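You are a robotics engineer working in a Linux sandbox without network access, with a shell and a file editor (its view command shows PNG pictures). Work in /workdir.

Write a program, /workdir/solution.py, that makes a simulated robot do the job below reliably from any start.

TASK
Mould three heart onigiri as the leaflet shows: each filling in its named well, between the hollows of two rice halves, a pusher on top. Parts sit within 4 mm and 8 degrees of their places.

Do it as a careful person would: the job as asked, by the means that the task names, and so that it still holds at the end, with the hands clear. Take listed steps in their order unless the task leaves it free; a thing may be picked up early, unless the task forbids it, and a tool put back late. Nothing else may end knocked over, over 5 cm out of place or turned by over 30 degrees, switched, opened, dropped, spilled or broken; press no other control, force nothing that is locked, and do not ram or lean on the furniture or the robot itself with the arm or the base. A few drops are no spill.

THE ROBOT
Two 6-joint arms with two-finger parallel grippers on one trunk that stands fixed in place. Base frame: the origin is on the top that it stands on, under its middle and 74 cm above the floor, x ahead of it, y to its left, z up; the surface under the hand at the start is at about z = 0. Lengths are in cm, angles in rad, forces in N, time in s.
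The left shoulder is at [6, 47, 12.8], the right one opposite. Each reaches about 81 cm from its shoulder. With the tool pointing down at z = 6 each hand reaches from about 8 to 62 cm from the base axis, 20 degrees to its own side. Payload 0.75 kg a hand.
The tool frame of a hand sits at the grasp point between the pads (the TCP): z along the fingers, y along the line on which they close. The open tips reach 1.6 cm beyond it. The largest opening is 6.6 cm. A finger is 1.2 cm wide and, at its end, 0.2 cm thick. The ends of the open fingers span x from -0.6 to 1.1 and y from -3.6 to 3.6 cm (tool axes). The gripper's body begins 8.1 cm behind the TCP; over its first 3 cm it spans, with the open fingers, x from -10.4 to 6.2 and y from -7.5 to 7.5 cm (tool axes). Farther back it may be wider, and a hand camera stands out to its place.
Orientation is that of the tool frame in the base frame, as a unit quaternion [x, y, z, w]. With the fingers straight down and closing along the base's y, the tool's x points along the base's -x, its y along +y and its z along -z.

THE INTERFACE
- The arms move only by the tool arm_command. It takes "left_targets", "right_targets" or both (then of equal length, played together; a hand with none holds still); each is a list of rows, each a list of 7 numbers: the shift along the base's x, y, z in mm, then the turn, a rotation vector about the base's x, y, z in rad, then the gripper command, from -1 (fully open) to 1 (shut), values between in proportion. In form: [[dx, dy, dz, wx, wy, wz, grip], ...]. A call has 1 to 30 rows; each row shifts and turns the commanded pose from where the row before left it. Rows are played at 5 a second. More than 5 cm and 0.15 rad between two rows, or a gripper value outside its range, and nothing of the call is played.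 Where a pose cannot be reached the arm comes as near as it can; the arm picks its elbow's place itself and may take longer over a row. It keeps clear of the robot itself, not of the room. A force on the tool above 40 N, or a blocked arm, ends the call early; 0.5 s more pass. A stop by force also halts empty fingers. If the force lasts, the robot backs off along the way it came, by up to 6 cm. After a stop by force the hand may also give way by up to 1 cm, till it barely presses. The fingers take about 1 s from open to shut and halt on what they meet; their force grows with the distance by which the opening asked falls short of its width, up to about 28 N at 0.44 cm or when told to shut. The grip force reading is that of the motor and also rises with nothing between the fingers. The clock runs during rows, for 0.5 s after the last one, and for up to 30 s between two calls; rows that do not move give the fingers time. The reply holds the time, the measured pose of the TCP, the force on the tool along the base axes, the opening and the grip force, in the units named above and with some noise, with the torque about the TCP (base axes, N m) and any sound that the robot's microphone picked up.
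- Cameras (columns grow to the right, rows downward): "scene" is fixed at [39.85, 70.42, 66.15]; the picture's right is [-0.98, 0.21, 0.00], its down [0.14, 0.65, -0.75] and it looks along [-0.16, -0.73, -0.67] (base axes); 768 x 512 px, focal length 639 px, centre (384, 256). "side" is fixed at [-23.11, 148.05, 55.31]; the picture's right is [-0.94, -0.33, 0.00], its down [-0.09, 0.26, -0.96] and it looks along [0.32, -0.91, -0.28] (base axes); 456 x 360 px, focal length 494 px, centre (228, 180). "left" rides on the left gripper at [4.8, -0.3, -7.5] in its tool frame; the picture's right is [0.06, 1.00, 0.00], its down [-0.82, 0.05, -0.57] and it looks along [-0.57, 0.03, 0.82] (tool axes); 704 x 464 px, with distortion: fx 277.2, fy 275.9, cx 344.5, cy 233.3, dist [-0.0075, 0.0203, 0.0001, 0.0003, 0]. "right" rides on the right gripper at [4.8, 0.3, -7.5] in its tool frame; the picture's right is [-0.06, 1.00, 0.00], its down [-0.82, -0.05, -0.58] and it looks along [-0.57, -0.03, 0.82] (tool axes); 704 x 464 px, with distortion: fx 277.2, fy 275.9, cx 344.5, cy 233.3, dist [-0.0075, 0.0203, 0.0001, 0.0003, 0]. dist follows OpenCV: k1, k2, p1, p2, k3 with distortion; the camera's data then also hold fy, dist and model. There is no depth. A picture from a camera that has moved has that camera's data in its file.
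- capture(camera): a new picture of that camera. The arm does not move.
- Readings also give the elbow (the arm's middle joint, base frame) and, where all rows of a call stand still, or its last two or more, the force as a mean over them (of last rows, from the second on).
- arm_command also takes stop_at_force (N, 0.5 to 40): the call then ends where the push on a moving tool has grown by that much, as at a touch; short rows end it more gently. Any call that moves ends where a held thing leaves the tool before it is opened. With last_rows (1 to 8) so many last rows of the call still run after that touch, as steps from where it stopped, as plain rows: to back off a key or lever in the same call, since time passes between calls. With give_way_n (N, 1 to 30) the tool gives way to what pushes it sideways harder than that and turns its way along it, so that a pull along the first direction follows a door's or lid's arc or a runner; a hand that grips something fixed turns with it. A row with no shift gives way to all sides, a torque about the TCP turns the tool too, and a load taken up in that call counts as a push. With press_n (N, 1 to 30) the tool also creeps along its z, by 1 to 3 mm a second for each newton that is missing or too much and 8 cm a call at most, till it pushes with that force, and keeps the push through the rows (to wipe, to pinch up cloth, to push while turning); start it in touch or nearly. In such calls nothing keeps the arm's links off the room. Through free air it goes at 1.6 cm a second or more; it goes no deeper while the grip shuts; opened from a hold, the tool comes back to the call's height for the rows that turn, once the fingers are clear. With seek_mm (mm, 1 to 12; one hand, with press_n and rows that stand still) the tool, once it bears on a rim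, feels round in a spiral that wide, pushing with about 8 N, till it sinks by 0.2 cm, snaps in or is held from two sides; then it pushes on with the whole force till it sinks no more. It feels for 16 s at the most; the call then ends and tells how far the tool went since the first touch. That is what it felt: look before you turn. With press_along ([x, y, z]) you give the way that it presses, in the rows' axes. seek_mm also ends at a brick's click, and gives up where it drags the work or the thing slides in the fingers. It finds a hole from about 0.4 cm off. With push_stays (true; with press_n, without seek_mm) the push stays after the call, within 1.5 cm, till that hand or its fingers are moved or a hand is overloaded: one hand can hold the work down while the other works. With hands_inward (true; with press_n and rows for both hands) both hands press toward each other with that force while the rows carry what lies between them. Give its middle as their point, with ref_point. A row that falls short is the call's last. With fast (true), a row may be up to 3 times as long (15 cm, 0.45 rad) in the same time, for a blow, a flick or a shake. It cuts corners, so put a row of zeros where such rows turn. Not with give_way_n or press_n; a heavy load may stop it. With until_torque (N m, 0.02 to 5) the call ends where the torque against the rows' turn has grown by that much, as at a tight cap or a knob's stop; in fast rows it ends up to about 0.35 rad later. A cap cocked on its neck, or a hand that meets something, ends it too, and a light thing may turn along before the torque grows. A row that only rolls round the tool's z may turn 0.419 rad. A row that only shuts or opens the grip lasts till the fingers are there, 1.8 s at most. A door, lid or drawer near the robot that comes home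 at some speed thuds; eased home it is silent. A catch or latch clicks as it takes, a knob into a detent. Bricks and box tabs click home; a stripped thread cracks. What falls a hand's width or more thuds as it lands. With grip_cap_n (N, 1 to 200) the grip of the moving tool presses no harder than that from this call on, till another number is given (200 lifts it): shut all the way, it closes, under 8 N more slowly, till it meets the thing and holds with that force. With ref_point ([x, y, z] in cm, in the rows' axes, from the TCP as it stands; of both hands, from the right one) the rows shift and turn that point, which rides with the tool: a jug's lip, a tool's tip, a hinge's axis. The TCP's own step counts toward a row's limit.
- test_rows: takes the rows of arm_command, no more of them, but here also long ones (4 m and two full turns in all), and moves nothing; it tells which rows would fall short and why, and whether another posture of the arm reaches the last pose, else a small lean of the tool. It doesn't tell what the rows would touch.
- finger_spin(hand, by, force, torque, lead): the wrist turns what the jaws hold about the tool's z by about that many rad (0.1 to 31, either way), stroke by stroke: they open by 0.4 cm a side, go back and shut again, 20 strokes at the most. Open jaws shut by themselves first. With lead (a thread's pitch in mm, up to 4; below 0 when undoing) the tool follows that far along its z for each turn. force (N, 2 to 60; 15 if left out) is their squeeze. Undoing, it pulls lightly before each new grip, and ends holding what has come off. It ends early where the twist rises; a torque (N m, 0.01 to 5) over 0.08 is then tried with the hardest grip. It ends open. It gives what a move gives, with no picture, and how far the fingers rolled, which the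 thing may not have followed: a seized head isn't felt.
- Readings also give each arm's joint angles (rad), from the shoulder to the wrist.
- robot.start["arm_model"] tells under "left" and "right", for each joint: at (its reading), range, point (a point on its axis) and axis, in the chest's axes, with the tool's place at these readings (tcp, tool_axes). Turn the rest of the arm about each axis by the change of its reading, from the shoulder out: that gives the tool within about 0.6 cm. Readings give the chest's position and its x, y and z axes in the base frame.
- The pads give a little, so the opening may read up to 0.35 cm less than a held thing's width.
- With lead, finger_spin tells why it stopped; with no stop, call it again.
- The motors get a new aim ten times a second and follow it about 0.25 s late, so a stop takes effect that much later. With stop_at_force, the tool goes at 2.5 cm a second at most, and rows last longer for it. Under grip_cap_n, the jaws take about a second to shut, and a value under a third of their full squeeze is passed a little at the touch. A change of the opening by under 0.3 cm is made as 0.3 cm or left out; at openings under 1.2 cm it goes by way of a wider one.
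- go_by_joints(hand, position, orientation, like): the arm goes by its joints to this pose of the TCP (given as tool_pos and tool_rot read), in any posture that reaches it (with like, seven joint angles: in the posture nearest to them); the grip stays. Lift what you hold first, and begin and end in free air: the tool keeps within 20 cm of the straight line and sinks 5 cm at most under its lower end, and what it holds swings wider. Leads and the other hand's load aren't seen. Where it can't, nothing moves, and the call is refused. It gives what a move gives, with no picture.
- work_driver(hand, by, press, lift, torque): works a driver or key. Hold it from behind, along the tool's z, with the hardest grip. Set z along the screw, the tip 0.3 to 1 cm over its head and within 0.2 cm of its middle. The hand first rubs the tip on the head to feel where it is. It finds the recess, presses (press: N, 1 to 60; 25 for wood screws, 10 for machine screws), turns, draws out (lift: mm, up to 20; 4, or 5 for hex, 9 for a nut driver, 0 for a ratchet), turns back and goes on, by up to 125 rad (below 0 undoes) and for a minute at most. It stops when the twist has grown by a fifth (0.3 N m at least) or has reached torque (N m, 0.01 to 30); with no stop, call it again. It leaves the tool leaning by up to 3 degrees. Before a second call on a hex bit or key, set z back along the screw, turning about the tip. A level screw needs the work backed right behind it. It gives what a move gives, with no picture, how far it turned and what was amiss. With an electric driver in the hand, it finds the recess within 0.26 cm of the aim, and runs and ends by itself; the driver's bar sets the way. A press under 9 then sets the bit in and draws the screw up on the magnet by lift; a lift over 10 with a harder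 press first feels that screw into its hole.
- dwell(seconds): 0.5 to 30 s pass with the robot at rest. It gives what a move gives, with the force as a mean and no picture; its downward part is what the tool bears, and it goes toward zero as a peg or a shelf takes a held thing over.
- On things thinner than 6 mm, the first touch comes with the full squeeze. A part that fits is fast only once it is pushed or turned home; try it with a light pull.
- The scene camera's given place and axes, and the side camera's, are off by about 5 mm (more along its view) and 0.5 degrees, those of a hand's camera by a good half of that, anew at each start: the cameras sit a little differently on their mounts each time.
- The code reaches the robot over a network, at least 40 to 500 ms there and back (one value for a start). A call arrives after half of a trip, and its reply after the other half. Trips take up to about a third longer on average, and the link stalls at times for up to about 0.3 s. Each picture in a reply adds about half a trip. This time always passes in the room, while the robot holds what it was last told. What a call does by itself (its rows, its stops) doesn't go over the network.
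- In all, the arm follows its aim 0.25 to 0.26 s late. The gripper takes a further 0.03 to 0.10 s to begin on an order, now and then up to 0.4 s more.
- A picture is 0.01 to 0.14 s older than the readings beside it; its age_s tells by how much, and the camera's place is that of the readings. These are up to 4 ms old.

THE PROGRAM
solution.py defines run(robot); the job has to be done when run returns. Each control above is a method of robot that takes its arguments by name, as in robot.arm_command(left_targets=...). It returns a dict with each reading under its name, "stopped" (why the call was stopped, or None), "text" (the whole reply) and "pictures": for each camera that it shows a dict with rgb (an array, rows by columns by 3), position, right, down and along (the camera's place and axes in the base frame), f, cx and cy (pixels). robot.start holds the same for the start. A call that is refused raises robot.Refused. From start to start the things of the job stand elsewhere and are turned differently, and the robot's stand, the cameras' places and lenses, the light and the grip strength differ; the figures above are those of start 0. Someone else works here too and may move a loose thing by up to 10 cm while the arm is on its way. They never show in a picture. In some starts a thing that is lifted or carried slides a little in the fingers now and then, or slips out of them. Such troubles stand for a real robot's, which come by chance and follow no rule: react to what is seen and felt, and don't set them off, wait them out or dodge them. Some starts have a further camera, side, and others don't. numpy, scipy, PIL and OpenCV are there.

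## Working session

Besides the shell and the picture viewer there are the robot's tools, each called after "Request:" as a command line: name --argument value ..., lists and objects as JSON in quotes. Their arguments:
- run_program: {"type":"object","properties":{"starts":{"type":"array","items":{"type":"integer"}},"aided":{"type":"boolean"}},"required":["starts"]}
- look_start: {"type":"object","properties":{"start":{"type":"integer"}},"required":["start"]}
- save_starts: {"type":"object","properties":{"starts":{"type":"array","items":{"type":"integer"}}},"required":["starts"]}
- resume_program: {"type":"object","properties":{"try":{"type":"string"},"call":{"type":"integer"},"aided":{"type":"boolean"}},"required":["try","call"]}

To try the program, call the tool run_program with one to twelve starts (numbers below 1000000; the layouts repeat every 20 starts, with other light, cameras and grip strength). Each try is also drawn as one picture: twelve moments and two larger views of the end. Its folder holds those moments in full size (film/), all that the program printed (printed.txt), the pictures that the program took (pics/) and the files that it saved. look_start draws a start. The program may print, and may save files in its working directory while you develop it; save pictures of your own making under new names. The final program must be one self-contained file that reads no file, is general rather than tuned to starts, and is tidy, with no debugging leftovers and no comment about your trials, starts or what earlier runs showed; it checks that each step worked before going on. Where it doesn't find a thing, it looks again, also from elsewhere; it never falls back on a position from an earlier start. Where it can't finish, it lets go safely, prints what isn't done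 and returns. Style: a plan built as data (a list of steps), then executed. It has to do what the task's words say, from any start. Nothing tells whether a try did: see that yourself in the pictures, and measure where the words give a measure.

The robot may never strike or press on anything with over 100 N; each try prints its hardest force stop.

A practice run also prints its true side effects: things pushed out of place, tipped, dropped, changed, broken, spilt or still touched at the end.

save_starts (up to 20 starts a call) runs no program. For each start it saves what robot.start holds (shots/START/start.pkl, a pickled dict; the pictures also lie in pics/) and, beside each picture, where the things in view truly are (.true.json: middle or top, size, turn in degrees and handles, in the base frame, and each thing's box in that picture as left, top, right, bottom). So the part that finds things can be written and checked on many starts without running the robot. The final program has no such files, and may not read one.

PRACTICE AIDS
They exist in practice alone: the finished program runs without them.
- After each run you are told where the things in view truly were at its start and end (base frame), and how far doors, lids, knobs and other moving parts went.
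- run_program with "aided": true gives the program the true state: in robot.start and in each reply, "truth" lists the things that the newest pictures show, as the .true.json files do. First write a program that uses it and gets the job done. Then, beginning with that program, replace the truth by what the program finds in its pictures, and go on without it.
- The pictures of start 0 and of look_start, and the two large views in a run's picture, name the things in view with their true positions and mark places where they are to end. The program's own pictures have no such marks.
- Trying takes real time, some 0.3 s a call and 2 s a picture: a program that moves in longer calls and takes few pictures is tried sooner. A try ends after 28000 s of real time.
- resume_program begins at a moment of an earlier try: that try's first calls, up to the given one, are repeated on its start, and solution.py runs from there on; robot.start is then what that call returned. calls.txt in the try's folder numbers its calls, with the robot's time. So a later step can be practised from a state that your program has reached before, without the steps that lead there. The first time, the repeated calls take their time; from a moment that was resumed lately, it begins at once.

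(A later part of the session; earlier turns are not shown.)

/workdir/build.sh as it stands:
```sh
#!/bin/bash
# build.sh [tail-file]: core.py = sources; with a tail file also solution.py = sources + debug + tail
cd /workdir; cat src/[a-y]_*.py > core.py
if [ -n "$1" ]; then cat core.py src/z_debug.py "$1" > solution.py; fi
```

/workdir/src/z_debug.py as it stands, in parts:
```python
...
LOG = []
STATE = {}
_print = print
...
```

Request:
run_program --starts '[3,5,7,10,13,24]' --aided true

```text
start 3: the program ran to its end; ended at 0 s after 0 calls; force stops 0; side effects: none; picture: runs/007_start3/film.png
truly, at the start (base frame, cm): triple heart mould middle [31.9, -1.7, 2.6], turned -88.0 degrees; rice heart half middle [24.7, 20.0, 1.2], turned -90.0 degrees; rice heart half middle [25.4, 29.6, 1.2], turned 81.0 degrees; plum filling middle [35.4, -22.7, 1.2], turned -90.0 degrees; heart pusher middle [27.1, -32.5, 2.2], turned -96.0 degrees; rice heart half middle [33.0, 19.4, 1.2], turned -99.0 degrees; rice heart half middle [33.6, 29.0, 1.2], turned 88.0 degrees; salmon filling middle [42.4, -22.7, 1.2], turned -90.0 degrees; heart pusher middle [34.7, -30.3, 2.2], turned 138.0 degrees; rice heart half middle [41.3, 18.9, 1.2], turned -92.0 degrees; rice heart half middle [41.9, 28.5, 1.2], turned 90.0 degrees; kelp filling middle [28.4, -22.7, 1.2], turned -90.0 degrees; heart pusher middle [43.7, -32.5, 2.2], turned -83.0 degrees; black rice tray middle [33.4, 24.2, 0.7], turned -94.0 degrees; teal filling tray middle [35.4, -28.5, 0.7], turned -90.0 degrees; onigiri leaflet middle [60.2, -1.4, 13.3], turned -90.0 degrees
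truly, at the end (base frame, cm): triple heart mould middle [31.9, -1.7, 2.6], turned -88.0 degrees; rice heart half middle [24.7, 20.0, 1.2], turned -90.0 degrees; rice heart half middle [25.4, 29.6, 1.2], turned 81.0 degrees; plum filling middle [35.4, -22.7, 1.2], turned -90.0 degrees; heart pusher middle [27.1, -32.5, 2.2], turned -96.0 degrees; rice heart half middle [33.0, 19.4, 1.2], turned -99.0 degrees; rice heart half middle [33.6, 29.0, 1.2], turned 88.0 degrees; salmon filling middle [42.4, -22.7, 1.2], turned -90.0 degrees; heart pusher middle [34.7, -30.3, 2.2], turned 138.0 degrees; rice heart half middle [41.3, 18.9, 1.2], turned -92.0 degrees; rice heart half middle [41.9, 28.5, 1.2], turned 90.0 degrees; kelp filling middle [28.4, -22.7, 1.2], turned -90.0 degrees; heart pusher middle [43.7, -32.5, 2.2], turned -83.0 degrees; black rice tray middle [33.4, 24.2, 0.7], turned -94.0 degrees; teal filling tray middle [35.4, -28.5, 0.7], turned -90.0 degrees; onigiri leaflet middle [60.2, -1.4, 13.3], turned -90.0 degrees
Traceback (most recent call last):
  File "solution.py", line 1450, in run
    try: Job(Spy(robot), PLAN).carry_out()
         ~~~~~~~~~~~~~~~~~~~~~~~~~~~~~~~^^
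  File "solution.py", line 1355, in carry_out
    self.withdraw(working)
    ~~~~~~~~~~~~~^^^^^^^^^
  File "solution.py", line 1343, in withdraw
    self.let_go(arm)
    ~~~~~~~~~~~^^^^^
  File "solution.py", line 1308, in let_go
    arm.settle(arm.within_reach(raised(arm.tool, max(12 - arm.tool[2, 3], 0))))
    ~~~~~~~~~~^^^^^^^^^^^^^^^^^^^^^^^^^^^^^^^^^^^^^^^^^^^^^^^^^^^^^^^^^^^^^^^^^
  File "solution.py", line 1411, in new
    finally: after(self, r, *a, **k)
             ~~~~~^^^^^^^^^^^^^^^^^^
  File "solution.py", line 1417, in after_settle
    def after_settle(arm, r, goal, *a): STATE['last'].setdefault('settled', gap(arm.tool, goal))
                                        ~~~~~^^^^^^^^
KeyError: 'last'
[0] real 1 sim 0

start 5: the program ran to its end; ended at 0 s after 0 calls; force stops 0; side effects: none; picture: runs/007_start5/film.png
truly, at the start (base frame, cm): triple heart mould middle [26.9, -2.5, 2.6], turned -91.0 degrees; rice heart half middle [26.4, 19.1, 1.2], turned -80.0 degrees; rice heart half middle [25.4, 28.7, 1.2], turned 91.0 degrees; plum filling middle [35.4, -22.7, 1.2], turned -90.0 degrees; heart pusher middle [27.1, -32.5, 2.2], turned -96.0 degrees; rice heart half middle [34.6, 20.0, 1.2], turned -89.0 degrees; rice heart half middle [33.6, 29.5, 1.2], turned 98.0 degrees; salmon filling middle [42.4, -22.7, 1.2], turned -90.0 degrees; heart pusher middle [34.7, -31.3, 2.2], turned 64.0 degrees; rice heart half middle [42.9, 20.8, 1.2], turned -82.0 degrees; rice heart half middle [41.9, 30.4, 1.2], turned 100.0 degrees; kelp filling middle [28.4, -22.7, 1.2], turned -90.0 degrees; heart pusher middle [43.7, -32.5, 2.2], turned -83.0 degrees; teal filling tray middle [35.4, -28.5, 0.7], turned -90.0 degrees; black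 rice tray middle [34.2, 24.8, 0.7], turned -84.0 degrees; onigiri leaflet middle [60.4, -1.5, 13.3], turned -91.0 degrees
truly, at the end (base frame, cm): triple heart mould middle [26.9, -2.5, 2.6], turned -91.0 degrees; rice heart half middle [26.4, 19.1, 1.2], turned -80.0 degrees; rice heart half middle [25.4, 28.7, 1.2], turned 91.0 degrees; plum filling middle [35.4, -22.7, 1.2], turned -90.0 degrees; heart pusher middle [27.1, -32.5, 2.2], turned -96.0 degrees; rice heart half middle [34.6, 20.0, 1.2], turned -89.0 degrees; rice heart half middle [33.6, 29.5, 1.2], turned 98.0 degrees; salmon filling middle [42.4, -22.7, 1.2], turned -90.0 degrees; heart pusher middle [34.7, -31.3, 2.2], turned 64.0 degrees; rice heart half middle [42.9, 20.8, 1.2], turned -82.0 degrees; rice heart half middle [41.9, 30.4, 1.2], turned 100.0 degrees; kelp filling middle [28.4, -22.7, 1.2], turned -90.0 degrees; heart pusher middle [43.7, -32.5, 2.2], turned -83.0 degrees; teal filling tray middle [35.4, -28.5, 0.7], turned -90.0 degrees; black rice tray middle [34.2, 24.8, 0.7], turned -84.0 degrees; onigiri leaflet middle [60.4, -1.5, 13.3], turned -91.0 degrees
Traceback (most recent call last):
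  File "solution.py", line 1450, in run
    try: Job(Spy(robot), PLAN).carry_out()
         ~~~~~~~~~~~~~~~~~~~~~~~~~~~~~~~^^
  File "solution.py", line 1355, in carry_out
    self.withdraw(working)
    ~~~~~~~~~~~~~^^^^^^^^^
  File "solution.py", line 1343, in withdraw
    self.let_go(arm)
    ~~~~~~~~~~~^^^^^
  File "solution.py", line 1308, in let_go
    arm.settle(arm.within_reach(raised(arm.tool, max(12 - arm.tool[2, 3], 0))))
    ~~~~~~~~~~^^^^^^^^^^^^^^^^^^^^^^^^^^^^^^^^^^^^^^^^^^^^^^^^^^^^^^^^^^^^^^^^^
  File "solution.py", line 1411, in new
    finally: after(self, r, *a, **k)
             ~~~~~^^^^^^^^^^^^^^^^^^
  File "solution.py", line 1417, in after_settle
    def after_settle(arm, r, goal, *a): STATE['last'].setdefault('settled', gap(arm.tool, goal))
                                        ~~~~~^^^^^^^^
KeyError: 'last'
[0] real 1 sim 0

start 7: the program ran to its end; ended at 0 s after 0 calls; force stops 0; side effects: none; picture: runs/007_start7/film.png
truly, at the start (base frame, cm): triple heart mould middle [34.9, -2.8, 2.6], turned -93.0 degrees; rice heart half middle [25.0, 20.2, 1.2], turned -85.0 degrees; rice heart half middle [24.8, 29.9, 1.2], turned 86.0 degrees; plum filling middle [36.5, -24.2, 1.2], turned -54.0 degrees; heart pusher middle [27.1, -32.5, 2.2], turned -96.0 degrees; rice heart half middle [33.1, 19.1, 1.2], turned 16.0 degrees; rice heart half middle [33.1, 30.0, 1.2], turned 93.0 degrees; salmon filling middle [42.4, -22.7, 1.2], turned -90.0 degrees; heart pusher middle [35.4, -32.5, 2.2], turned -87.0 degrees; rice heart half middle [41.6, 20.6, 1.2], turned -87.0 degrees; rice heart half middle [41.4, 30.2, 1.2], turned 95.0 degrees; kelp filling middle [28.4, -22.7, 1.2], turned -90.0 degrees; heart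 pusher middle [43.7, -32.5, 2.2], turned -83.0 degrees; teal filling tray middle [35.4, -28.5, 0.7], turned -90.0 degrees; black rice tray middle [33.2, 25.2, 0.7], turned -89.0 degrees; onigiri leaflet middle [62.1, -6.4, 13.3], turned -90.0 degrees
truly, at the end (base frame, cm): triple heart mould middle [34.9, -2.8, 2.6], turned -93.0 degrees; rice heart half middle [25.0, 20.2, 1.2], turned -85.0 degrees; rice heart half middle [24.8, 29.9, 1.2], turned 86.0 degrees; plum filling middle [36.5, -24.2, 1.2], turned -54.0 degrees; heart pusher middle [27.1, -32.5, 2.2], turned -96.0 degrees; rice heart half middle [33.1, 19.1, 1.2], turned 16.0 degrees; rice heart half middle [33.1, 30.0, 1.2], turned 93.0 degrees; salmon filling middle [42.4, -22.7, 1.2], turned -90.0 degrees; heart pusher middle [35.4, -32.5, 2.2], turned -87.0 degrees; rice heart half middle [41.6, 20.6, 1.2], turned -87.0 degrees; rice heart half middle [41.4, 30.2, 1.2], turned 95.0 degrees; kelp filling middle [28.4, -22.7, 1.2], turned -90.0 degrees; heart pusher middle [43.7, -32.5, 2.2], turned -83.0 degrees; teal filling tray middle [35.4, -28.5, 0.7], turned -90.0 degrees; black rice tray middle [33.2, 25.2, 0.7], turned -89.0 degrees; onigiri leaflet middle [62.1, -6.4, 13.3], turned -90.0 degrees
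Traceback (most recent call last):
  File "solution.py", line 1450, in run
    try: Job(Spy(robot), PLAN).carry_out()
         ~~~~~~~~~~~~~~~~~~~~~~~~~~~~~~~^^
  File "solution.py", line 1355, in carry_out
    self.withdraw(working)
    ~~~~~~~~~~~~~^^^^^^^^^
  File "solution.py", line 1343, in withdraw
    self.let_go(arm)
    ~~~~~~~~~~~^^^^^
  File "solution.py", line 1308, in let_go
    arm.settle(arm.within_reach(raised(arm.tool, max(12 - arm.tool[2, 3], 0))))
    ~~~~~~~~~~^^^^^^^^^^^^^^^^^^^^^^^^^^^^^^^^^^^^^^^^^^^^^^^^^^^^^^^^^^^^^^^^^
  File "solution.py", line 1411, in new
    finally: after(self, r, *a, **k)
             ~~~~~^^^^^^^^^^^^^^^^^^
  File "solution.py", line 1417, in after_settle
    def after_settle(arm, r, goal, *a): STATE['last'].setdefault('settled', gap(arm.tool, goal))
                                        ~~~~~^^^^^^^^
KeyError: 'last'
[0] real 1 sim 0

start 10: the program ran to its end; ended at 0 s after 0 calls; force stops 0; side effects: none; picture: runs/007_start10/film.png
truly, at the start (base frame, cm): triple heart mould middle [31.7, -0.6, 2.6], turned 15.0 degrees; rice heart half middle [23.8, 21.3, 1.2], turned -95.0 degrees; rice heart half middle [25.4, 30.8, 1.2], turned 76.0 degrees; plum filling middle [35.8, -23.8, 1.2], turned 76.0 degrees; heart pusher middle [27.1, -32.5, 2.2], turned -96.0 degrees; rice heart half middle [32.0, 19.9, 1.2], turned -104.0 degrees; rice heart half middle [33.6, 29.4, 1.2], turned 83.0 degrees; salmon filling middle [42.4, -22.7, 1.2], turned -90.0 degrees; heart pusher middle [35.4, -32.5, 2.2], turned -87.0 degrees; rice heart half middle [40.2, 18.6, 1.2], turned -97.0 degrees; rice heart half middle [41.8, 28.0, 1.2], turned 85.0 degrees; kelp filling middle [28.4, -22.7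, 1.2], turned -90.0 degrees; heart pusher middle [43.7, -32.5, 2.2], turned -83.0 degrees; teal filling tray middle [35.4, -28.5, 0.7], turned -90.0 degrees; black rice tray middle [32.8, 24.7, 0.7], turned -99.0 degrees; onigiri leaflet middle [60.9, -5.0, 13.3], turned -93.0 degrees
truly, at the end (base frame, cm): triple heart mould middle [31.7, -0.6, 2.6], turned 15.0 degrees; rice heart half middle [23.8, 21.3, 1.2], turned -95.0 degrees; rice heart half middle [25.4, 30.8, 1.2], turned 76.0 degrees; plum filling middle [35.8, -23.8, 1.2], turned 76.0 degrees; heart pusher middle [27.1, -32.5, 2.2], turned -96.0 degrees; rice heart half middle [32.0, 19.9, 1.2], turned -104.0 degrees; rice heart half middle [33.6, 29.4, 1.2], turned 83.0 degrees; salmon filling middle [42.4, -22.7, 1.2], turned -90.0 degrees; heart pusher middle [35.4, -32.5, 2.2], turned -87.0 degrees; rice heart half middle [40.2, 18.6, 1.2], turned -97.0 degrees; rice heart half middle [41.8, 28.0, 1.2], turned 85.0 degrees; kelp filling middle [28.4, -22.7, 1.2], turned -90.0 degrees; heart pusher middle [43.7, -32.5, 2.2], turned -83.0 degrees; teal filling tray middle [35.4, -28.5, 0.7], turned -90.0 degrees; black rice tray middle [32.8, 24.7, 0.7], turned -99.0 degrees; onigiri leaflet middle [60.9, -5.0, 13.3], turned -93.0 degrees
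Traceback (most recent call last):
  File "solution.py", line 1450, in run
    try: Job(Spy(robot), PLAN).carry_out()
         ~~~~~~~~~~~~~~~~~~~~~~~~~~~~~~~^^
  File "solution.py", line 1355, in carry_out
    self.withdraw(working)
    ~~~~~~~~~~~~~^^^^^^^^^
  File "solution.py", line 1343, in withdraw
    self.let_go(arm)
    ~~~~~~~~~~~^^^^^
  File "solution.py", line 1308, in let_go
    arm.settle(arm.within_reach(raised(arm.tool, max(12 - arm.tool[2, 3], 0))))
    ~~~~~~~~~~^^^^^^^^^^^^^^^^^^^^^^^^^^^^^^^^^^^^^^^^^^^^^^^^^^^^^^^^^^^^^^^^^
  File "solution.py", line 1411, in new
    finally: after(self, r, *a, **k)
             ~~~~~^^^^^^^^^^^^^^^^^^
  File "solution.py", line 1417, in after_settle
    def after_settle(arm, r, goal, *a): STATE['last'].setdefault('settled', gap(arm.tool, goal))
                                        ~~~~~^^^^^^^^
KeyError: 'last'
[0] real 1 sim 0

start 13: the program ran to its end; ended at 0 s after 0 calls; force stops 0; side effects: none; picture: runs/007_start13/film.png
truly, at the start (base frame, cm): triple heart mould middle [29.9, -1.9, 2.6], turned -178.0 degrees; rice heart half middle [27.1, 19.7, 1.2], turned -86.0 degrees; rice heart half middle [27.1, 29.3, 1.2], turned 85.0 degrees; plum filling middle [33.4, -24.1, 1.2], turned -102.0 degrees; heart pusher middle [26.1, -32.7, 2.2], turned -93.0 degrees; rice heart half middle [35.4, 19.7, 1.2], turned -95.0 degrees; rice heart half middle [35.4, 29.3, 1.2], turned 92.0 degrees; salmon filling middle [40.9, -22.1, 1.2], turned -87.0 degrees; heart pusher middle [34.7, -34.0, 2.2], turned 94.0 degrees; rice heart half middle [43.7, 19.7, 1.2], turned -88.0 degrees; rice heart half middle [43.7, 29.3, 1.2], turned 94.0 degrees; kelp filling middle [26.9, -22.9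, 1.2], turned -87.0 degrees; heart pusher middle [42.6, -31.9, 2.2], turned -80.0 degrees; teal filling tray middle [34.2, -28.3, 0.7], turned -87.0 degrees; black rice tray middle [35.4, 24.5, 0.7], turned -90.0 degrees; onigiri leaflet middle [61.4, -2.6, 13.3], turned -90.0 degrees
truly, at the end (base frame, cm): triple heart mould middle [29.9, -1.9, 2.6], turned -178.0 degrees; rice heart half middle [27.1, 19.7, 1.2], turned -86.0 degrees; rice heart half middle [27.1, 29.3, 1.2], turned 85.0 degrees; plum filling middle [33.4, -24.1, 1.2], turned -102.0 degrees; heart pusher middle [26.1, -32.7, 2.2], turned -93.0 degrees; rice heart half middle [35.4, 19.7, 1.2], turned -95.0 degrees; rice heart half middle [35.4, 29.3, 1.2], turned 92.0 degrees; salmon filling middle [40.9, -22.1, 1.2], turned -87.0 degrees; heart pusher middle [34.7, -34.0, 2.2], turned 94.0 degrees; rice heart half middle [43.7, 19.7, 1.2], turned -88.0 degrees; rice heart half middle [43.7, 29.3, 1.2], turned 94.0 degrees; kelp filling middle [26.9, -22.9, 1.2], turned -87.0 degrees; heart pusher middle [42.6, -31.9, 2.2], turned -80.0 degrees; teal filling tray middle [34.2, -28.3, 0.7], turned -87.0 degrees; black rice tray middle [35.4, 24.5, 0.7], turned -90.0 degrees; onigiri leaflet middle [61.4, -2.6, 13.3], turned -90.0 degrees
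Traceback (most recent call last):
  File "solution.py", line 1450, in run
    try: Job(Spy(robot), PLAN).carry_out()
         ~~~~~~~~~~~~~~~~~~~~~~~~~~~~~~~^^
  File "solution.py", line 1355, in carry_out
    self.withdraw(working)
    ~~~~~~~~~~~~~^^^^^^^^^
  File "solution.py", line 1343, in withdraw
    self.let_go(arm)
    ~~~~~~~~~~~^^^^^
  File "solution.py", line 1308, in let_go
    arm.settle(arm.within_reach(raised(arm.tool, max(12 - arm.tool[2, 3], 0))))
    ~~~~~~~~~~^^^^^^^^^^^^^^^^^^^^^^^^^^^^^^^^^^^^^^^^^^^^^^^^^^^^^^^^^^^^^^^^^
  File "solution.py", line 1411, in new
    finally: after(self, r, *a, **k)
             ~~~~~^^^^^^^^^^^^^^^^^^
  File "solution.py", line 1417, in after_settle
    def after_settle(arm, r, goal, *a): STATE['last'].setdefault('settled', gap(arm.tool, goal))
                                        ~~~~~^^^^^^^^
KeyError: 'last'
[0] real 1 sim 0

start 24: the program ran to its end; ended at 0 s after 0 calls; force stops 0; side effects: none; picture: runs/007_start24/film.png
truly, at the start (base frame, cm): triple heart mould middle [28.7, -2.2, 2.6], turned 42.0 degrees; rice heart half middle [25.0, 20.2, 1.2], turned -87.0 degrees; rice heart half middle [25.2, 29.8, 1.2], turned 84.0 degrees; plum filling middle [34.5, -23.3, 1.2], turned -88.0 degrees; heart pusher middle [26.5, -33.4, 2.2], turned -94.0 degrees; rice heart half middle [33.3, 20.1, 1.2], turned -96.0 degrees; rice heart half middle [33.5, 29.7, 1.2], turned 91.0 degrees; salmon filling middle [41.4, -23.1, 1.2], turned -88.0 degrees; heart pusher middle [34.8, -33.1, 2.2], turned -85.0 degrees; rice heart half middle [41.6, 19.9, 1.2], turned -89.0 degrees; rice heart half middle [41.8, 29.5, 1.2], turned 93.0 degrees; kelp filling middle [27.5, -23.6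, 1.2], turned -88.0 degrees; heart pusher middle [43.1, -32.9, 2.2], turned -81.0 degrees; black rice tray middle [33.5, 24.9, 0.7], turned -91.0 degrees; teal filling tray middle [34.7, -29.1, 0.7], turned -88.0 degrees; onigiri leaflet middle [61.4, -1.4, 13.3], turned -89.0 degrees
truly, at the end (base frame, cm): triple heart mould middle [28.7, -2.2, 2.6], turned 42.0 degrees; rice heart half middle [25.0, 20.2, 1.2], turned -87.0 degrees; rice heart half middle [25.2, 29.8, 1.2], turned 84.0 degrees; plum filling middle [34.5, -23.3, 1.2], turned -88.0 degrees; heart pusher middle [26.5, -33.4, 2.2], turned -94.0 degrees; rice heart half middle [33.3, 20.1, 1.2], turned -96.0 degrees; rice heart half middle [33.5, 29.7, 1.2], turned 91.0 degrees; salmon filling middle [41.4, -23.1, 1.2], turned -88.0 degrees; heart pusher middle [34.8, -33.1, 2.2], turned -85.0 degrees; rice heart half middle [41.6, 19.9, 1.2], turned -89.0 degrees; rice heart half middle [41.8, 29.5, 1.2], turned 93.0 degrees; kelp filling middle [27.5, -23.6, 1.2], turned -88.0 degrees; heart pusher middle [43.1, -32.9, 2.2], turned -81.0 degrees; black rice tray middle [33.5, 24.9, 0.7], turned -91.0 degrees; teal filling tray middle [34.7, -29.1, 0.7], turned -88.0 degrees; onigiri leaflet middle [61.4, -1.4, 13.3], turned -89.0 degrees
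Traceback (most recent call last):
  File "solution.py", line 1450, in run
    try: Job(Spy(robot), PLAN).carry_out()
         ~~~~~~~~~~~~~~~~~~~~~~~~~~~~~~~^^
  File "solution.py", line 1355, in carry_out
    self.withdraw(working)
    ~~~~~~~~~~~~~^^^^^^^^^
  File "solution.py", line 1343, in withdraw
    self.let_go(arm)
    ~~~~~~~~~~~^^^^^
  File "solution.py", line 1308, in let_go
    arm.settle(arm.within_reach(raised(arm.tool, max(12 - arm.tool[2, 3], 0))))
    ~~~~~~~~~~^^^^^^^^^^^^^^^^^^^^^^^^^^^^^^^^^^^^^^^^^^^^^^^^^^^^^^^^^^^^^^^^^
  File "solution.py", line 1411, in new
    finally: after(self, r, *a, **k)
             ~~~~~^^^^^^^^^^^^^^^^^^
  File "solution.py", line 1417, in after_settle
    def after_settle(arm, r, goal, *a): STATE['last'].setdefault('settled', gap(arm.tool, goal))
                                        ~~~~~^^^^^^^^
KeyError: 'last'
[0] real 1 sim 0
```

```bash
cd /workdir; sed -i "s/^STATE = {}/STATE = {'last': {}}/" src/z_debug.py; ./build.sh tmp/t1.py
```

```text
(no output)
```

Request:
run_program --starts '[3,5,7,10,13,24]' --aided true

```text
start 3: the program ran to its end; ended at 564 s after 461 calls; force stops 0; side effects: none; picture: runs/008_start3/film.png
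truly, at the start (base frame, cm): triple heart mould middle [31.9, -1.7, 2.6], turned -88.0 degrees; rice heart half middle [24.7, 20.0, 1.2], turned -90.0 degrees; rice heart half middle [25.4, 29.6, 1.2], turned 81.0 degrees; plum filling middle [35.4, -22.7, 1.2], turned -90.0 degrees; heart pusher middle [27.1, -32.5, 2.2], turned -96.0 degrees; rice heart half middle [33.0, 19.4, 1.2], turned -99.0 degrees; rice heart half middle [33.6, 29.0, 1.2], turned 88.0 degrees; salmon filling middle [42.4, -22.7, 1.2], turned -90.0 degrees; heart pusher middle [34.7, -30.3, 2.2], turned 138.0 degrees; rice heart half middle [41.3, 18.9, 1.2], turned -92.0 degrees; rice heart half middle [41.9, 28.5, 1.2], turned 90.0 degrees; kelp filling middle [28.4, -22.7, 1.2], turned -90.0 degrees; heart pusher middle [43.7, -32.5, 2.2], turned -83.0 degrees; black rice tray middle [33.4, 24.2, 0.7], turned -94.0 degrees; teal filling tray middle [35.4, -28.5, 0.7], turned -90.0 degrees; onigiri leaflet middle [60.2, -1.4, 13.3], turned -90.0 degrees
truly, at the end (base frame, cm): triple heart mould middle [32.0, -1.6, 2.6], turned -88.0 degrees; rice heart half middle [32.6, 5.8, 3.4], turned 92.0 degrees; heart pusher middle [32.4, 5.7, 6.0], turned -88.0 degrees; rice heart half middle [33.1, -9.0, 1.8], turned -87.0 degrees; rice heart half middle [32.9, -9.0, 3.4], turned 91.0 degrees; heart pusher middle [33.0, -8.9, 6.0], turned -88.0 degrees; rice heart half middle [32.7, -1.7, 1.8], turned -89.0 degrees; rice heart half middle [32.8, -1.7, 3.4], turned 92.0 degrees; heart pusher middle [32.6, -1.7, 6.0], turned -88.0 degrees; napkin middle [31.2, 45.6, 2.3], its own corners [[32.0, 44.0, 0.1], [40.3, 47.2, 0.2], [25.3, 47.6, 5.2], [21.7, 49.9, 0.1]], 15% lying open; teal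 filling tray middle [35.4, -28.5, 0.7], turned -90.0 degrees; black rice tray middle [33.4, 24.2, 0.7], turned -94.0 degrees
[50] t=19 lower half>plum h132 t5 seated | [0.02 0.11 1.8 ] yaw 0 tilt 0
[81] t=66 lower half>salmon h0 t10 seated | [0.03 0.05 1.8 ] yaw -1 tilt 0
[112] t=103 lower half>kelp h0 t30 seated | [-0.05  0.2   1.8 ] yaw 1 tilt 0
[157] t=149 plum>plum h135 t20 seated | [-0.09  0.02  2.5 ] yaw 66 tilt 0
[184] t=200 salmon>salmon h45 t5 seated | [-0.07  0.16  2.5 ] yaw 17 tilt 0
[218] t=235 kelp>kelp h270 t15 seated | [0.04 0.1  2.5 ] yaw -36 tilt 0
[262]    slid [0.06 0.   0.06]
[266]    slid [0.06 0.   0.12]
[270]    slid [0.06 0.   0.18]
[278] t=279 upper half>plum h132 t5 seated | [-0.08  0.12  3.4 ] yaw -180 tilt 180
[293]    slid [0.06 0.   0.03]
[313]    slid [0.06 0.   0.  ]
[320] t=336 upper half>salmon h48 t15 seated | [0.13 0.05 3.4 ] yaw -180 tilt 180
[354] t=392 upper half>kelp h0 t30 seated | [ 0.14 -0.11  3.4 ] yaw 179 tilt 180
[384] t=439 pusher>plum h180 t20 seated | [ 0.11 -0.09  6.  ] yaw 0 tilt 0
[424] t=473 pusher>salmon h180 t5 seated | [ 0.12 -0.15  6.  ] yaw 0 tilt 0
[460] t=518 pusher>kelp h0 t5 seated | [-0.06 -0.    6.  ] yaw 0 tilt 0
[461] real 1716 sim 564

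start 5: the program ran to its end; ended at 611 s after 430 calls; force stops 0; side effects: none; picture: runs/008_start5/film.png
truly, at the start (base frame, cm): triple heart mould middle [26.9, -2.5, 2.6], turned -91.0 degrees; rice heart half middle [26.4, 19.1, 1.2], turned -80.0 degrees; rice heart half middle [25.4, 28.7, 1.2], turned 91.0 degrees; plum filling middle [35.4, -22.7, 1.2], turned -90.0 degrees; heart pusher middle [27.1, -32.5, 2.2], turned -96.0 degrees; rice heart half middle [34.6, 20.0, 1.2], turned -89.0 degrees; rice heart half middle [33.6, 29.5, 1.2], turned 98.0 degrees; salmon filling middle [42.4, -22.7, 1.2], turned -90.0 degrees; heart pusher middle [34.7, -31.3, 2.2], turned 64.0 degrees; rice heart half middle [42.9, 20.8, 1.2], turned -82.0 degrees; rice heart half middle [41.9, 30.4, 1.2], turned 100.0 degrees; kelp filling middle [28.4, -22.7, 1.2], turned -90.0 degrees; heart pusher middle [43.7, -32.5, 2.2], turned -83.0 degrees; teal filling tray middle [35.4, -28.5, 0.7], turned -90.0 degrees; black rice tray middle [34.2, 24.8, 0.7], turned -84.0 degrees; onigiri leaflet middle [60.4, -1.5, 13.3], turned -91.0 degrees
truly, at the end (base frame, cm): triple heart mould middle [26.9, -2.5, 2.6], turned -91.0 degrees; rice heart half middle [27.8, 5.0, 1.8], turned -91.0 degrees; rice heart half middle [27.9, 4.9, 3.4], turned 88.0 degrees; plum filling middle [27.7, 4.9, 2.5], turned -23.0 degrees; heart pusher middle [27.7, 4.8, 6.0], turned -91.0 degrees; rice heart half middle [27.7, -2.7, 1.8], turned -91.0 degrees; rice heart half middle [27.7, -2.6, 3.4], turned 88.0 degrees; salmon filling middle [27.6, -2.5, 2.5], turned -28.0 degrees; heart pusher middle [27.4, -9.9, 6.0], turned -91.0 degrees; rice heart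 half middle [27.5, -9.9, 1.8], turned -93.0 degrees; rice heart half middle [27.6, -10.0, 3.4], turned 89.0 degrees; kelp filling middle [27.5, -10.0, 2.5], turned -5.0 degrees; heart pusher middle [27.5, -2.5, 6.0], turned -92.0 degrees; napkin middle [31.2, 45.6, 2.3], its own corners [[32.0, 44.0, 0.1], [40.3, 47.2, 0.2], [25.2, 47.5, 5.3], [21.7, 49.9, 0.1]], 15% lying open; teal filling tray middle [35.4, -28.5, 0.7], turned -90.0 degrees; black rice tray middle [34.2, 24.8, 0.7], turned -84.0 degrees
[37] t=18 lower half>plum h-132 t5 seated | [-0.12  0.02  1.8 ] yaw 1 tilt 0
[85] t=61 lower half>salmon h-48 t10 seated | [0.09 0.06 1.8 ] yaw 0 tilt 0
[110] t=117 lower half>kelp h0 t25 seated | [-0.   -0.02  1.8 ] yaw -2 tilt 0
[159] t=166 plum>plum h135 t10 seated | [-0.02 -0.07  2.5 ] yaw 68 tilt 0
[194] t=226 salmon>salmon h270 t15 seated | [-0.11 -0.05  2.5 ] yaw 63 tilt 0
[227] t=278 kelp>kelp h270 t20 seated | [ 0.1  -0.01  2.5 ] yaw 86 tilt 0
[264] t=329 upper half>plum h132 t5 seated | [-0.03  0.13  3.4 ] yaw 179 tilt 180
[297] t=372 upper half>salmon h-48 t10 seated | [0.09 0.06 3.4 ] yaw 179 tilt 180
[329] t=418 upper half>kelp h0 t25 seated | [0.1  0.09 3.4 ] yaw -180 tilt 180
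[360] t=464 pusher>plum h195 t15 seated | [ 0.08 -0.07  6.  ] yaw 0 tilt 0
[394] t=504 pusher>salmon h30 t5 seated | [-0.01 -0.15  6.  ] yaw -1 tilt 0
[429] t=553 pusher>kelp h60 t5 seated | [ 0.   -0.12  6.  ] yaw 0 tilt 0
[430] real 1785 sim 611

start 7: the program ran to its end; ended at 655 s after 467 calls; force stops 0; side effects: none; picture: runs/008_start7/film.png
truly, at the start (base frame, cm): triple heart mould middle [34.9, -2.8, 2.6], turned -93.0 degrees; rice heart half middle [25.0, 20.2, 1.2], turned -85.0 degrees; rice heart half middle [24.8, 29.9, 1.2], turned 86.0 degrees; plum filling middle [36.5, -24.2, 1.2], turned -54.0 degrees; heart pusher middle [27.1, -32.5, 2.2], turned -96.0 degrees; rice heart half middle [33.1, 19.1, 1.2], turned 16.0 degrees; rice heart half middle [33.1, 30.0, 1.2], turned 93.0 degrees; salmon filling middle [42.4, -22.7, 1.2], turned -90.0 degrees; heart pusher middle [35.4, -32.5, 2.2], turned -87.0 degrees; rice heart half middle [41.6, 20.6, 1.2], turned -87.0 degrees; rice heart half middle [41.4, 30.2, 1.2], turned 95.0 degrees; kelp filling middle [28.4, -22.7, 1.2], turned -90.0 degrees; heart pusher middle [43.7, -32.5, 2.2], turned -83.0 degrees; teal filling tray middle [35.4, -28.5, 0.7], turned -90.0 degrees; black rice tray middle [33.2, 25.2, 0.7], turned -89.0 degrees; onigiri leaflet middle [62.1, -6.4, 13.3], turned -90.0 degrees
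truly, at the end (base frame, cm): triple heart mould middle [35.1, -2.8, 2.6], turned -93.0 degrees; rice heart half middle [36.2, 4.6, 1.8], turned -92.0 degrees; rice heart half middle [36.2, 4.7, 3.4], turned 87.0 degrees; plum filling middle [36.2, 4.7, 2.5], turned 6.0 degrees; heart pusher middle [36.4, 4.6, 6.0], turned -93.0 degrees; rice heart half middle [35.6, -10.2, 1.8], turned -91.0 degrees; rice heart half middle [35.5, -10.3, 3.4], turned 86.0 degrees; salmon filling middle [36.3, -2.8, 2.6], turned -77.0 degrees; heart pusher middle [35.9, -2.8, 6.0], turned -92.0 degrees; rice heart half middle [36.0, -2.8, 1.8], turned -92.0 degrees; rice heart half middle [36.0, -2.8, 3.4], turned 88.0 degrees; kelp filling middle [35.7, -10.2, 2.5], turned -85.0 degrees; heart pusher middle [35.6, -10.2, 6.0], turned -92.0 degrees; napkin middle [31.2, 45.6, 2.2], its own corners [[32.0, 44.0, 0.1], [40.3, 47.2, 0.2], [25.3, 47.9, 5.0], [21.7, 49.9, 0.1]], 15% lying open; teal filling tray middle [35.4, -28.5, 0.7], turned -90.0 degrees; black rice tray middle [33.2, 25.2, 0.7], turned -89.0 degrees
[36] t=20 lower half>plum h-48 t5 seated | [-0.06  0.07  1.8 ] yaw 0 tilt 0
[75] t=58 lower half>salmon h0 t20 seated | [-0.05  0.15  1.8 ] yaw 0 tilt 0
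[111] t=102 lower half>kelp h48 t30 seated | [-0.12 -0.06  1.8 ] yaw 0 tilt 0
[150] t=173 plum>plum h135 t20 seated | [0.13 0.18 2.5 ] yaw 97 tilt 0
[189] t=222 salmon>salmon h225 t5 seated | [0.14 0.46 2.6 ] yaw 21 tilt 40
[220] t=278 kelp>kelp h270 t15 seated | [-0.02  0.04  2.5 ] yaw 5 tilt 0
[265] t=324 upper half>plum h132 t5 seated | [-0.16  0.06  3.4 ] yaw 179 tilt 180
[298] the left arm stopped: stopped in row 2 (left hand): the held thing left the tool; the commanded pose is now the measured one
[303] t=374 upper half>salmon h0 t20 seated | [-0.05  0.15  3.4 ] yaw -179 tilt 180
[317] the left arm stopped: stopped in row 4 (left hand): the held thing left the tool; the commanded pose is now the measured one
[366] t=462 upper half>kelp h0 t30 seated | [0.08 0.05 3.4 ] yaw 179 tilt 180
[406] t=521 pusher>plum h180 t25 seated | [-0.07  0.17  6.  ] yaw 0 tilt 0
[440] t=571 pusher>salmon h180 t10 seated | [-0.04  0.05  6.  ] yaw 1 tilt 0
[466] t=614 pusher>kelp h345 t5 seated | [-0.03  0.14  6.  ] yaw 1 tilt 0
[467] real 1992 sim 655

start 10: the program ran to its end; ended at 606 s after 413 calls; force stops 0; side effects: none; picture: runs/008_start10/film.png
truly, at the start (base frame, cm): triple heart mould middle [31.7, -0.6, 2.6], turned 15.0 degrees; rice heart half middle [23.8, 21.3, 1.2], turned -95.0 degrees; rice heart half middle [25.4, 30.8, 1.2], turned 76.0 degrees; plum filling middle [35.8, -23.8, 1.2], turned 76.0 degrees; heart pusher middle [27.1, -32.5, 2.2], turned -96.0 degrees; rice heart half middle [32.0, 19.9, 1.2], turned -104.0 degrees; rice heart half middle [33.6, 29.4, 1.2], turned 83.0 degrees; salmon filling middle [42.4, -22.7, 1.2], turned -90.0 degrees; heart pusher middle [35.4, -32.5, 2.2], turned -87.0 degrees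; rice heart half middle [40.2, 18.6, 1.2], turned -97.0 degrees; rice heart half middle [41.8, 28.0, 1.2], turned 85.0 degrees; kelp filling middle [28.4, -22.7, 1.2], turned -90.0 degrees; heart pusher middle [43.7, -32.5, 2.2], turned -83.0 degrees; teal filling tray middle [35.4, -28.5, 0.7], turned -90.0 degrees; black rice tray middle [32.8, 24.7, 0.7], turned -99.0 degrees; onigiri leaflet middle [60.9, -5.0, 13.3], turned -93.0 degrees
truly, at the end (base frame, cm): triple heart mould middle [31.7, -0.6, 2.6], turned 15.0 degrees; rice heart half middle [38.5, 2.1, 1.8], turned 15.0 degrees; rice heart half middle [24.2, -1.8, 3.4], turned -165.0 degrees; plum filling middle [24.3, -1.9, 2.5], turned 82.0 degrees; heart pusher middle [38.7, 2.1, 6.0], turned 16.0 degrees; rice heart half middle [31.5, -0.1, 1.8], turned 16.0 degrees; rice heart half middle [31.3, 0.1, 3.4], turned -164.0 degrees; salmon filling middle [31.5, 0.2, 2.5], turned -53.0 degrees; heart pusher middle [31.3, 0.2, 6.0], turned 15.0 degrees; rice heart half middle [24.3, -1.9, 1.8], turned 16.0 degrees; rice heart half middle [38.4, 2.1, 3.4], turned -165.0 degrees; kelp filling middle [38.6, 2.1, 2.5], turned -44.0 degrees; heart pusher middle [24.2, -1.8, 6.0], turned 16.0 degrees; napkin middle [31.1, 45.6, 2.3], its own corners [[32.0, 44.0, 0.1], [40.3, 47.2, 0.2], [25.2, 47.5, 5.3], [21.7, 49.9, 0.1]], 15% lying open; teal filling tray middle [35.4, -28.5, 0.7], turned -90.0 degrees; black rice tray middle [32.8, 24.7, 0.7], turned -99.0 degrees
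[9] the lower half is not where it was
[58] t=40 lower half>plum h-132 t5 seated | [-0.09 -0.09  1.8 ] yaw 1 tilt 0
[89] t=96 lower half>salmon h-48 t5 seated | [-0.06 -0.21  1.8 ] yaw 1 tilt 0
[112] t=139 lower half>kelp h-132 t15 seated | [-0.12  0.1   1.8 ] yaw 0 tilt 0
[153] t=189 plum>plum h270 t15 seated | [-0.09 -0.09  2.5 ] yaw 67 tilt 0
[185] t=241 salmon>salmon h15 t10 seated | [0.01 0.08 2.5 ] yaw -68 tilt 0
[219] t=284 kelp>kelp h15 t15 seated | [-0.03  0.08  2.5 ] yaw -59 tilt 0
[251] t=339 upper half>plum h-132 t5 seated | [-0.17  0.04  3.4 ] yaw -179 tilt 180
[286] t=377 upper half>salmon h-132 t5 seated | [-0.21  0.03  3.4 ] yaw -179 tilt 180
[319] t=422 upper half>kelp h-132 t10 seated | [-0.22  0.13  3.4 ] yaw -180 tilt 180
[352] t=469 pusher>plum h195 t5 seated | [-0.17  0.04  6.  ] yaw 1 tilt 0
[380] t=512 pusher>salmon h15 t5 seated | [-0.18  0.13  6.  ] yaw 0 tilt 0
[411] t=552 pusher>kelp h15 t20 seated | [0.07 0.05 6.  ] yaw 1 tilt 0
[413] real 1849 sim 606

start 13: the program ran to its end; ended at 781 s after 686 calls; force stops 0; side effects: none; picture: runs/008_start13/film.png
truly, at the start (base frame, cm): triple heart mould middle [29.9, -1.9, 2.6], turned -178.0 degrees; rice heart half middle [27.1, 19.7, 1.2], turned -86.0 degrees; rice heart half middle [27.1, 29.3, 1.2], turned 85.0 degrees; plum filling middle [33.4, -24.1, 1.2], turned -102.0 degrees; heart pusher middle [26.1, -32.7, 2.2], turned -93.0 degrees; rice heart half middle [35.4, 19.7, 1.2], turned -95.0 degrees; rice heart half middle [35.4, 29.3, 1.2], turned 92.0 degrees; salmon filling middle [40.9, -22.1, 1.2], turned -87.0 degrees; heart pusher middle [34.7, -34.0, 2.2], turned 94.0 degrees; rice heart half middle [43.7, 19.7, 1.2], turned -88.0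 degrees; rice heart half middle [43.7, 29.3, 1.2], turned 94.0 degrees; kelp filling middle [26.9, -22.9, 1.2], turned -87.0 degrees; heart pusher middle [42.6, -31.9, 2.2], turned -80.0 degrees; teal filling tray middle [34.2, -28.3, 0.7], turned -87.0 degrees; black rice tray middle [35.4, 24.5, 0.7], turned -90.0 degrees; onigiri leaflet middle [61.4, -2.6, 13.3], turned -90.0 degrees
truly, at the end (base frame, cm): triple heart mould middle [29.9, -1.9, 2.6], turned -178.0 degrees; rice heart half middle [22.4, -3.0, 1.8], turned -177.0 degrees; rice heart half middle [22.5, -2.9, 3.4], turned 0.0 degrees; plum filling middle [37.3, -2.5, 2.5], turned -88.0 degrees; heart pusher middle [29.9, -2.7, 6.0], turned -178.0 degrees; rice heart half middle [30.0, -2.7, 1.8], turned -177.0 degrees; rice heart half middle [29.9, -2.5, 3.4], turned 1.0 degrees; salmon filling middle [29.8, -2.7, 2.5], turned -88.0 degrees; heart pusher middle [37.3, -2.4, 6.0], turned -178.0 degrees; rice heart half middle [37.3, -2.3, 1.8], turned -179.0 degrees; rice heart half middle [37.3, -2.2, 3.4], turned 2.0 degrees; heart pusher middle [22.5, -2.8, 6.0], turned -179.0 degrees; napkin middle [31.2, 45.6, 2.3], its own corners [[32.0, 44.0, 0.1], [40.3, 47.2, 0.2], [25.2, 47.5, 5.3], [21.7, 49.9, 0.1]], 15% lying open; teal filling tray middle [34.2, -28.3, 0.7], turned -87.0 degrees; black rice tray middle [35.4, 24.5, 0.7], turned -90.0 degrees
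[66] t=20 lower half>plum h132 t20 seated | [ 0.01 -0.09  1.8 ] yaw 0 tilt 0
[123]    slid [0.06 0.   0.03]
[127] t=82 lower half>salmon h132 t10 seated | [-0.17  0.06  1.8 ] yaw 1 tilt 0
[189] t=139 lower half>kelp h132 t5 seated | [ 0.04 -0.1   1.8 ] yaw 0 tilt 0
[212]    slid [-0.09  0.    0.36]
[216]    slid [0. 0. 0.]
[232] t=216 plum>plum h270 t15 seated | [0.02 0.11 2.5 ] yaw 90 tilt 0
[265] t=258 salmon>salmon h270 t20 seated | [0.13 0.05 2.5 ] yaw 91 tilt 0
[296] t=295 kelp>kelp h270 t15 seated | [-0.06  0.1   2.5 ] yaw 105 tilt 0
[357] t=335 upper half>plum h132 t20 seated | [ 0.   -0.19  3.4 ] yaw -180 tilt 180
[384]    slid [0.06 0.   0.12]
[386]    slid [0.06 0.   0.06]
[390]    slid [0.03 0.   0.18]
[401] the left hand does not come to its place at the mould
[404]    slid [0.06 0.   0.09]
[414] t=393 upper half>salmon h132 t10 absent | [0.13 0.05 2.5 ] yaw 91 tilt 0
[459] the left hand does not come to its place at the mould
[472] t=466 upper half>salmon h132 t10 absent | [0.13 0.05 2.5 ] yaw 91 tilt 0
[539] t=541 upper half>salmon h132 t10 seated | [ 0.02 -0.15  3.4 ] yaw 179 tilt 180
[584]    slid [0.03 0.   0.09]
[588] t=606 upper half>kelp h132 t5 seated | [ 0.04 -0.    3.4 ] yaw 178 tilt 180
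[622] t=662 pusher>plum h210 t10 seated | [0.01 0.01 6.  ] yaw 0 tilt 0
[655] t=701 pusher>salmon h330 t5 seated | [0.03 0.05 6.  ] yaw 0 tilt 0
[671]    slid [-0.09  0.    0.9 ]
[675]    slid [-0.06  0.    0.78]
[679]    slid [-0.06  0.    0.84]
[685] t=742 pusher>kelp h0 t5 seated | [ 0.04 -0.1   6.  ] yaw -1 tilt 0
[686] real 2467 sim 781

start 24: the program ran to its end; ended at 653 s after 432 calls; force stops 0; side effects: none; picture: runs/008_start24/film.png
truly, at the start (base frame, cm): triple heart mould middle [28.7, -2.2, 2.6], turned 42.0 degrees; rice heart half middle [25.0, 20.2, 1.2], turned -87.0 degrees; rice heart half middle [25.2, 29.8, 1.2], turned 84.0 degrees; plum filling middle [34.5, -23.3, 1.2], turned -88.0 degrees; heart pusher middle [26.5, -33.4, 2.2], turned -94.0 degrees; rice heart half middle [33.3, 20.1, 1.2], turned -96.0 degrees; rice heart half middle [33.5, 29.7, 1.2], turned 91.0 degrees; salmon filling middle [41.4, -23.1, 1.2], turned -88.0 degrees; heart pusher middle [34.8, -33.1, 2.2], turned -85.0 degrees; rice heart half middle [41.6, 19.9, 1.2], turned -89.0 degrees; rice heart half middle [41.8, 29.5, 1.2], turned 93.0 degrees; kelp filling middle [27.5, -23.6, 1.2], turned -88.0 degrees; heart pusher middle [43.1, -32.9, 2.2], turned -81.0 degrees; black rice tray middle [33.5, 24.9, 0.7], turned -91.0 degrees; teal filling tray middle [34.7, -29.1, 0.7], turned -88.0 degrees; onigiri leaflet middle [61.4, -1.4, 13.3], turned -89.0 degrees
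truly, at the end (base frame, cm): triple heart mould middle [28.7, -2.2, 2.6], turned 42.0 degrees; rice heart half middle [22.7, -6.7, 1.8], turned 43.0 degrees; rice heart half middle [22.8, -6.8, 3.4], turned -138.0 degrees; plum filling middle [22.6, -6.6, 2.5], turned -62.0 degrees; heart pusher middle [33.6, 3.4, 6.0], turned 42.0 degrees; rice heart half middle [28.1, -1.7, 1.8], turned 42.0 degrees; rice heart half middle [28.1, -1.7, 3.4], turned -138.0 degrees; salmon filling middle [28.1, -1.7, 2.5], turned -63.0 degrees; heart pusher middle [28.1, -1.6, 6.0], turned 43.0 degrees; rice heart half middle [33.7, 3.2, 1.8], turned 42.0 degrees; rice heart half middle [33.7, 3.3, 3.4], turned -137.0 degrees; kelp filling middle [33.5, 3.3, 2.5], turned -68.0 degrees; heart pusher middle [22.7, -6.5, 6.0], turned 43.0 degrees; napkin middle [31.1, 45.6, 2.3], its own corners [[32.0, 44.0, 0.1], [40.3, 47.2, 0.2], [25.2, 47.5, 5.3], [21.7, 49.9, 0.1]], 15% lying open; teal filling tray middle [34.7, -29.1, 0.7], turned -88.0 degrees; black rice tray middle [33.5, 24.9, 0.7], turned -91.0 degrees
[46] t=20 lower half>plum h-132 t15 seated | [-0.08 -0.07  1.8 ] yaw 1 tilt 0
[88] t=77 lower half>salmon h-132 t5 seated | [-0.11  0.03  1.8 ] yaw 0 tilt 0
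[121] t=135 lower half>kelp h-132 t5 seated | [-0.06 -0.08  1.8 ] yaw 0 tilt 0
[158] t=198 plum>plum h270 t20 seated | [-0.01 -0.    2.5 ] yaw -104 tilt 0
[190] t=248 salmon>salmon h270 t15 seated | [-0.11  0.03  2.5 ] yaw -106 tilt 0
[222] t=293 kelp>kelp h45 t15 seated | [-0.14  0.13  2.5 ] yaw -110 tilt 0
[255] t=350 upper half>plum h-132 t15 seated | [-0.07 -0.22  3.4 ] yaw -180 tilt 180
[293] t=393 upper half>salmon h-132 t5 seated | [-0.11  0.03  3.4 ] yaw -180 tilt 180
[338] t=445 upper half>kelp h-48 t5 seated | [-0.06 -0.08  3.4 ] yaw -179 tilt 180
[370] t=512 pusher>plum h225 t5 seated | [0.05 0.07 6.  ] yaw 1 tilt 0
[396] t=555 pusher>salmon h285 t5 seated | [-0.04  0.1   6.  ] yaw 1 tilt 0
[430] t=594 pusher>kelp h345 t15 seated | [-0.    0.14  6.  ] yaw 0 tilt 0
[432] real 2020 sim 653
```

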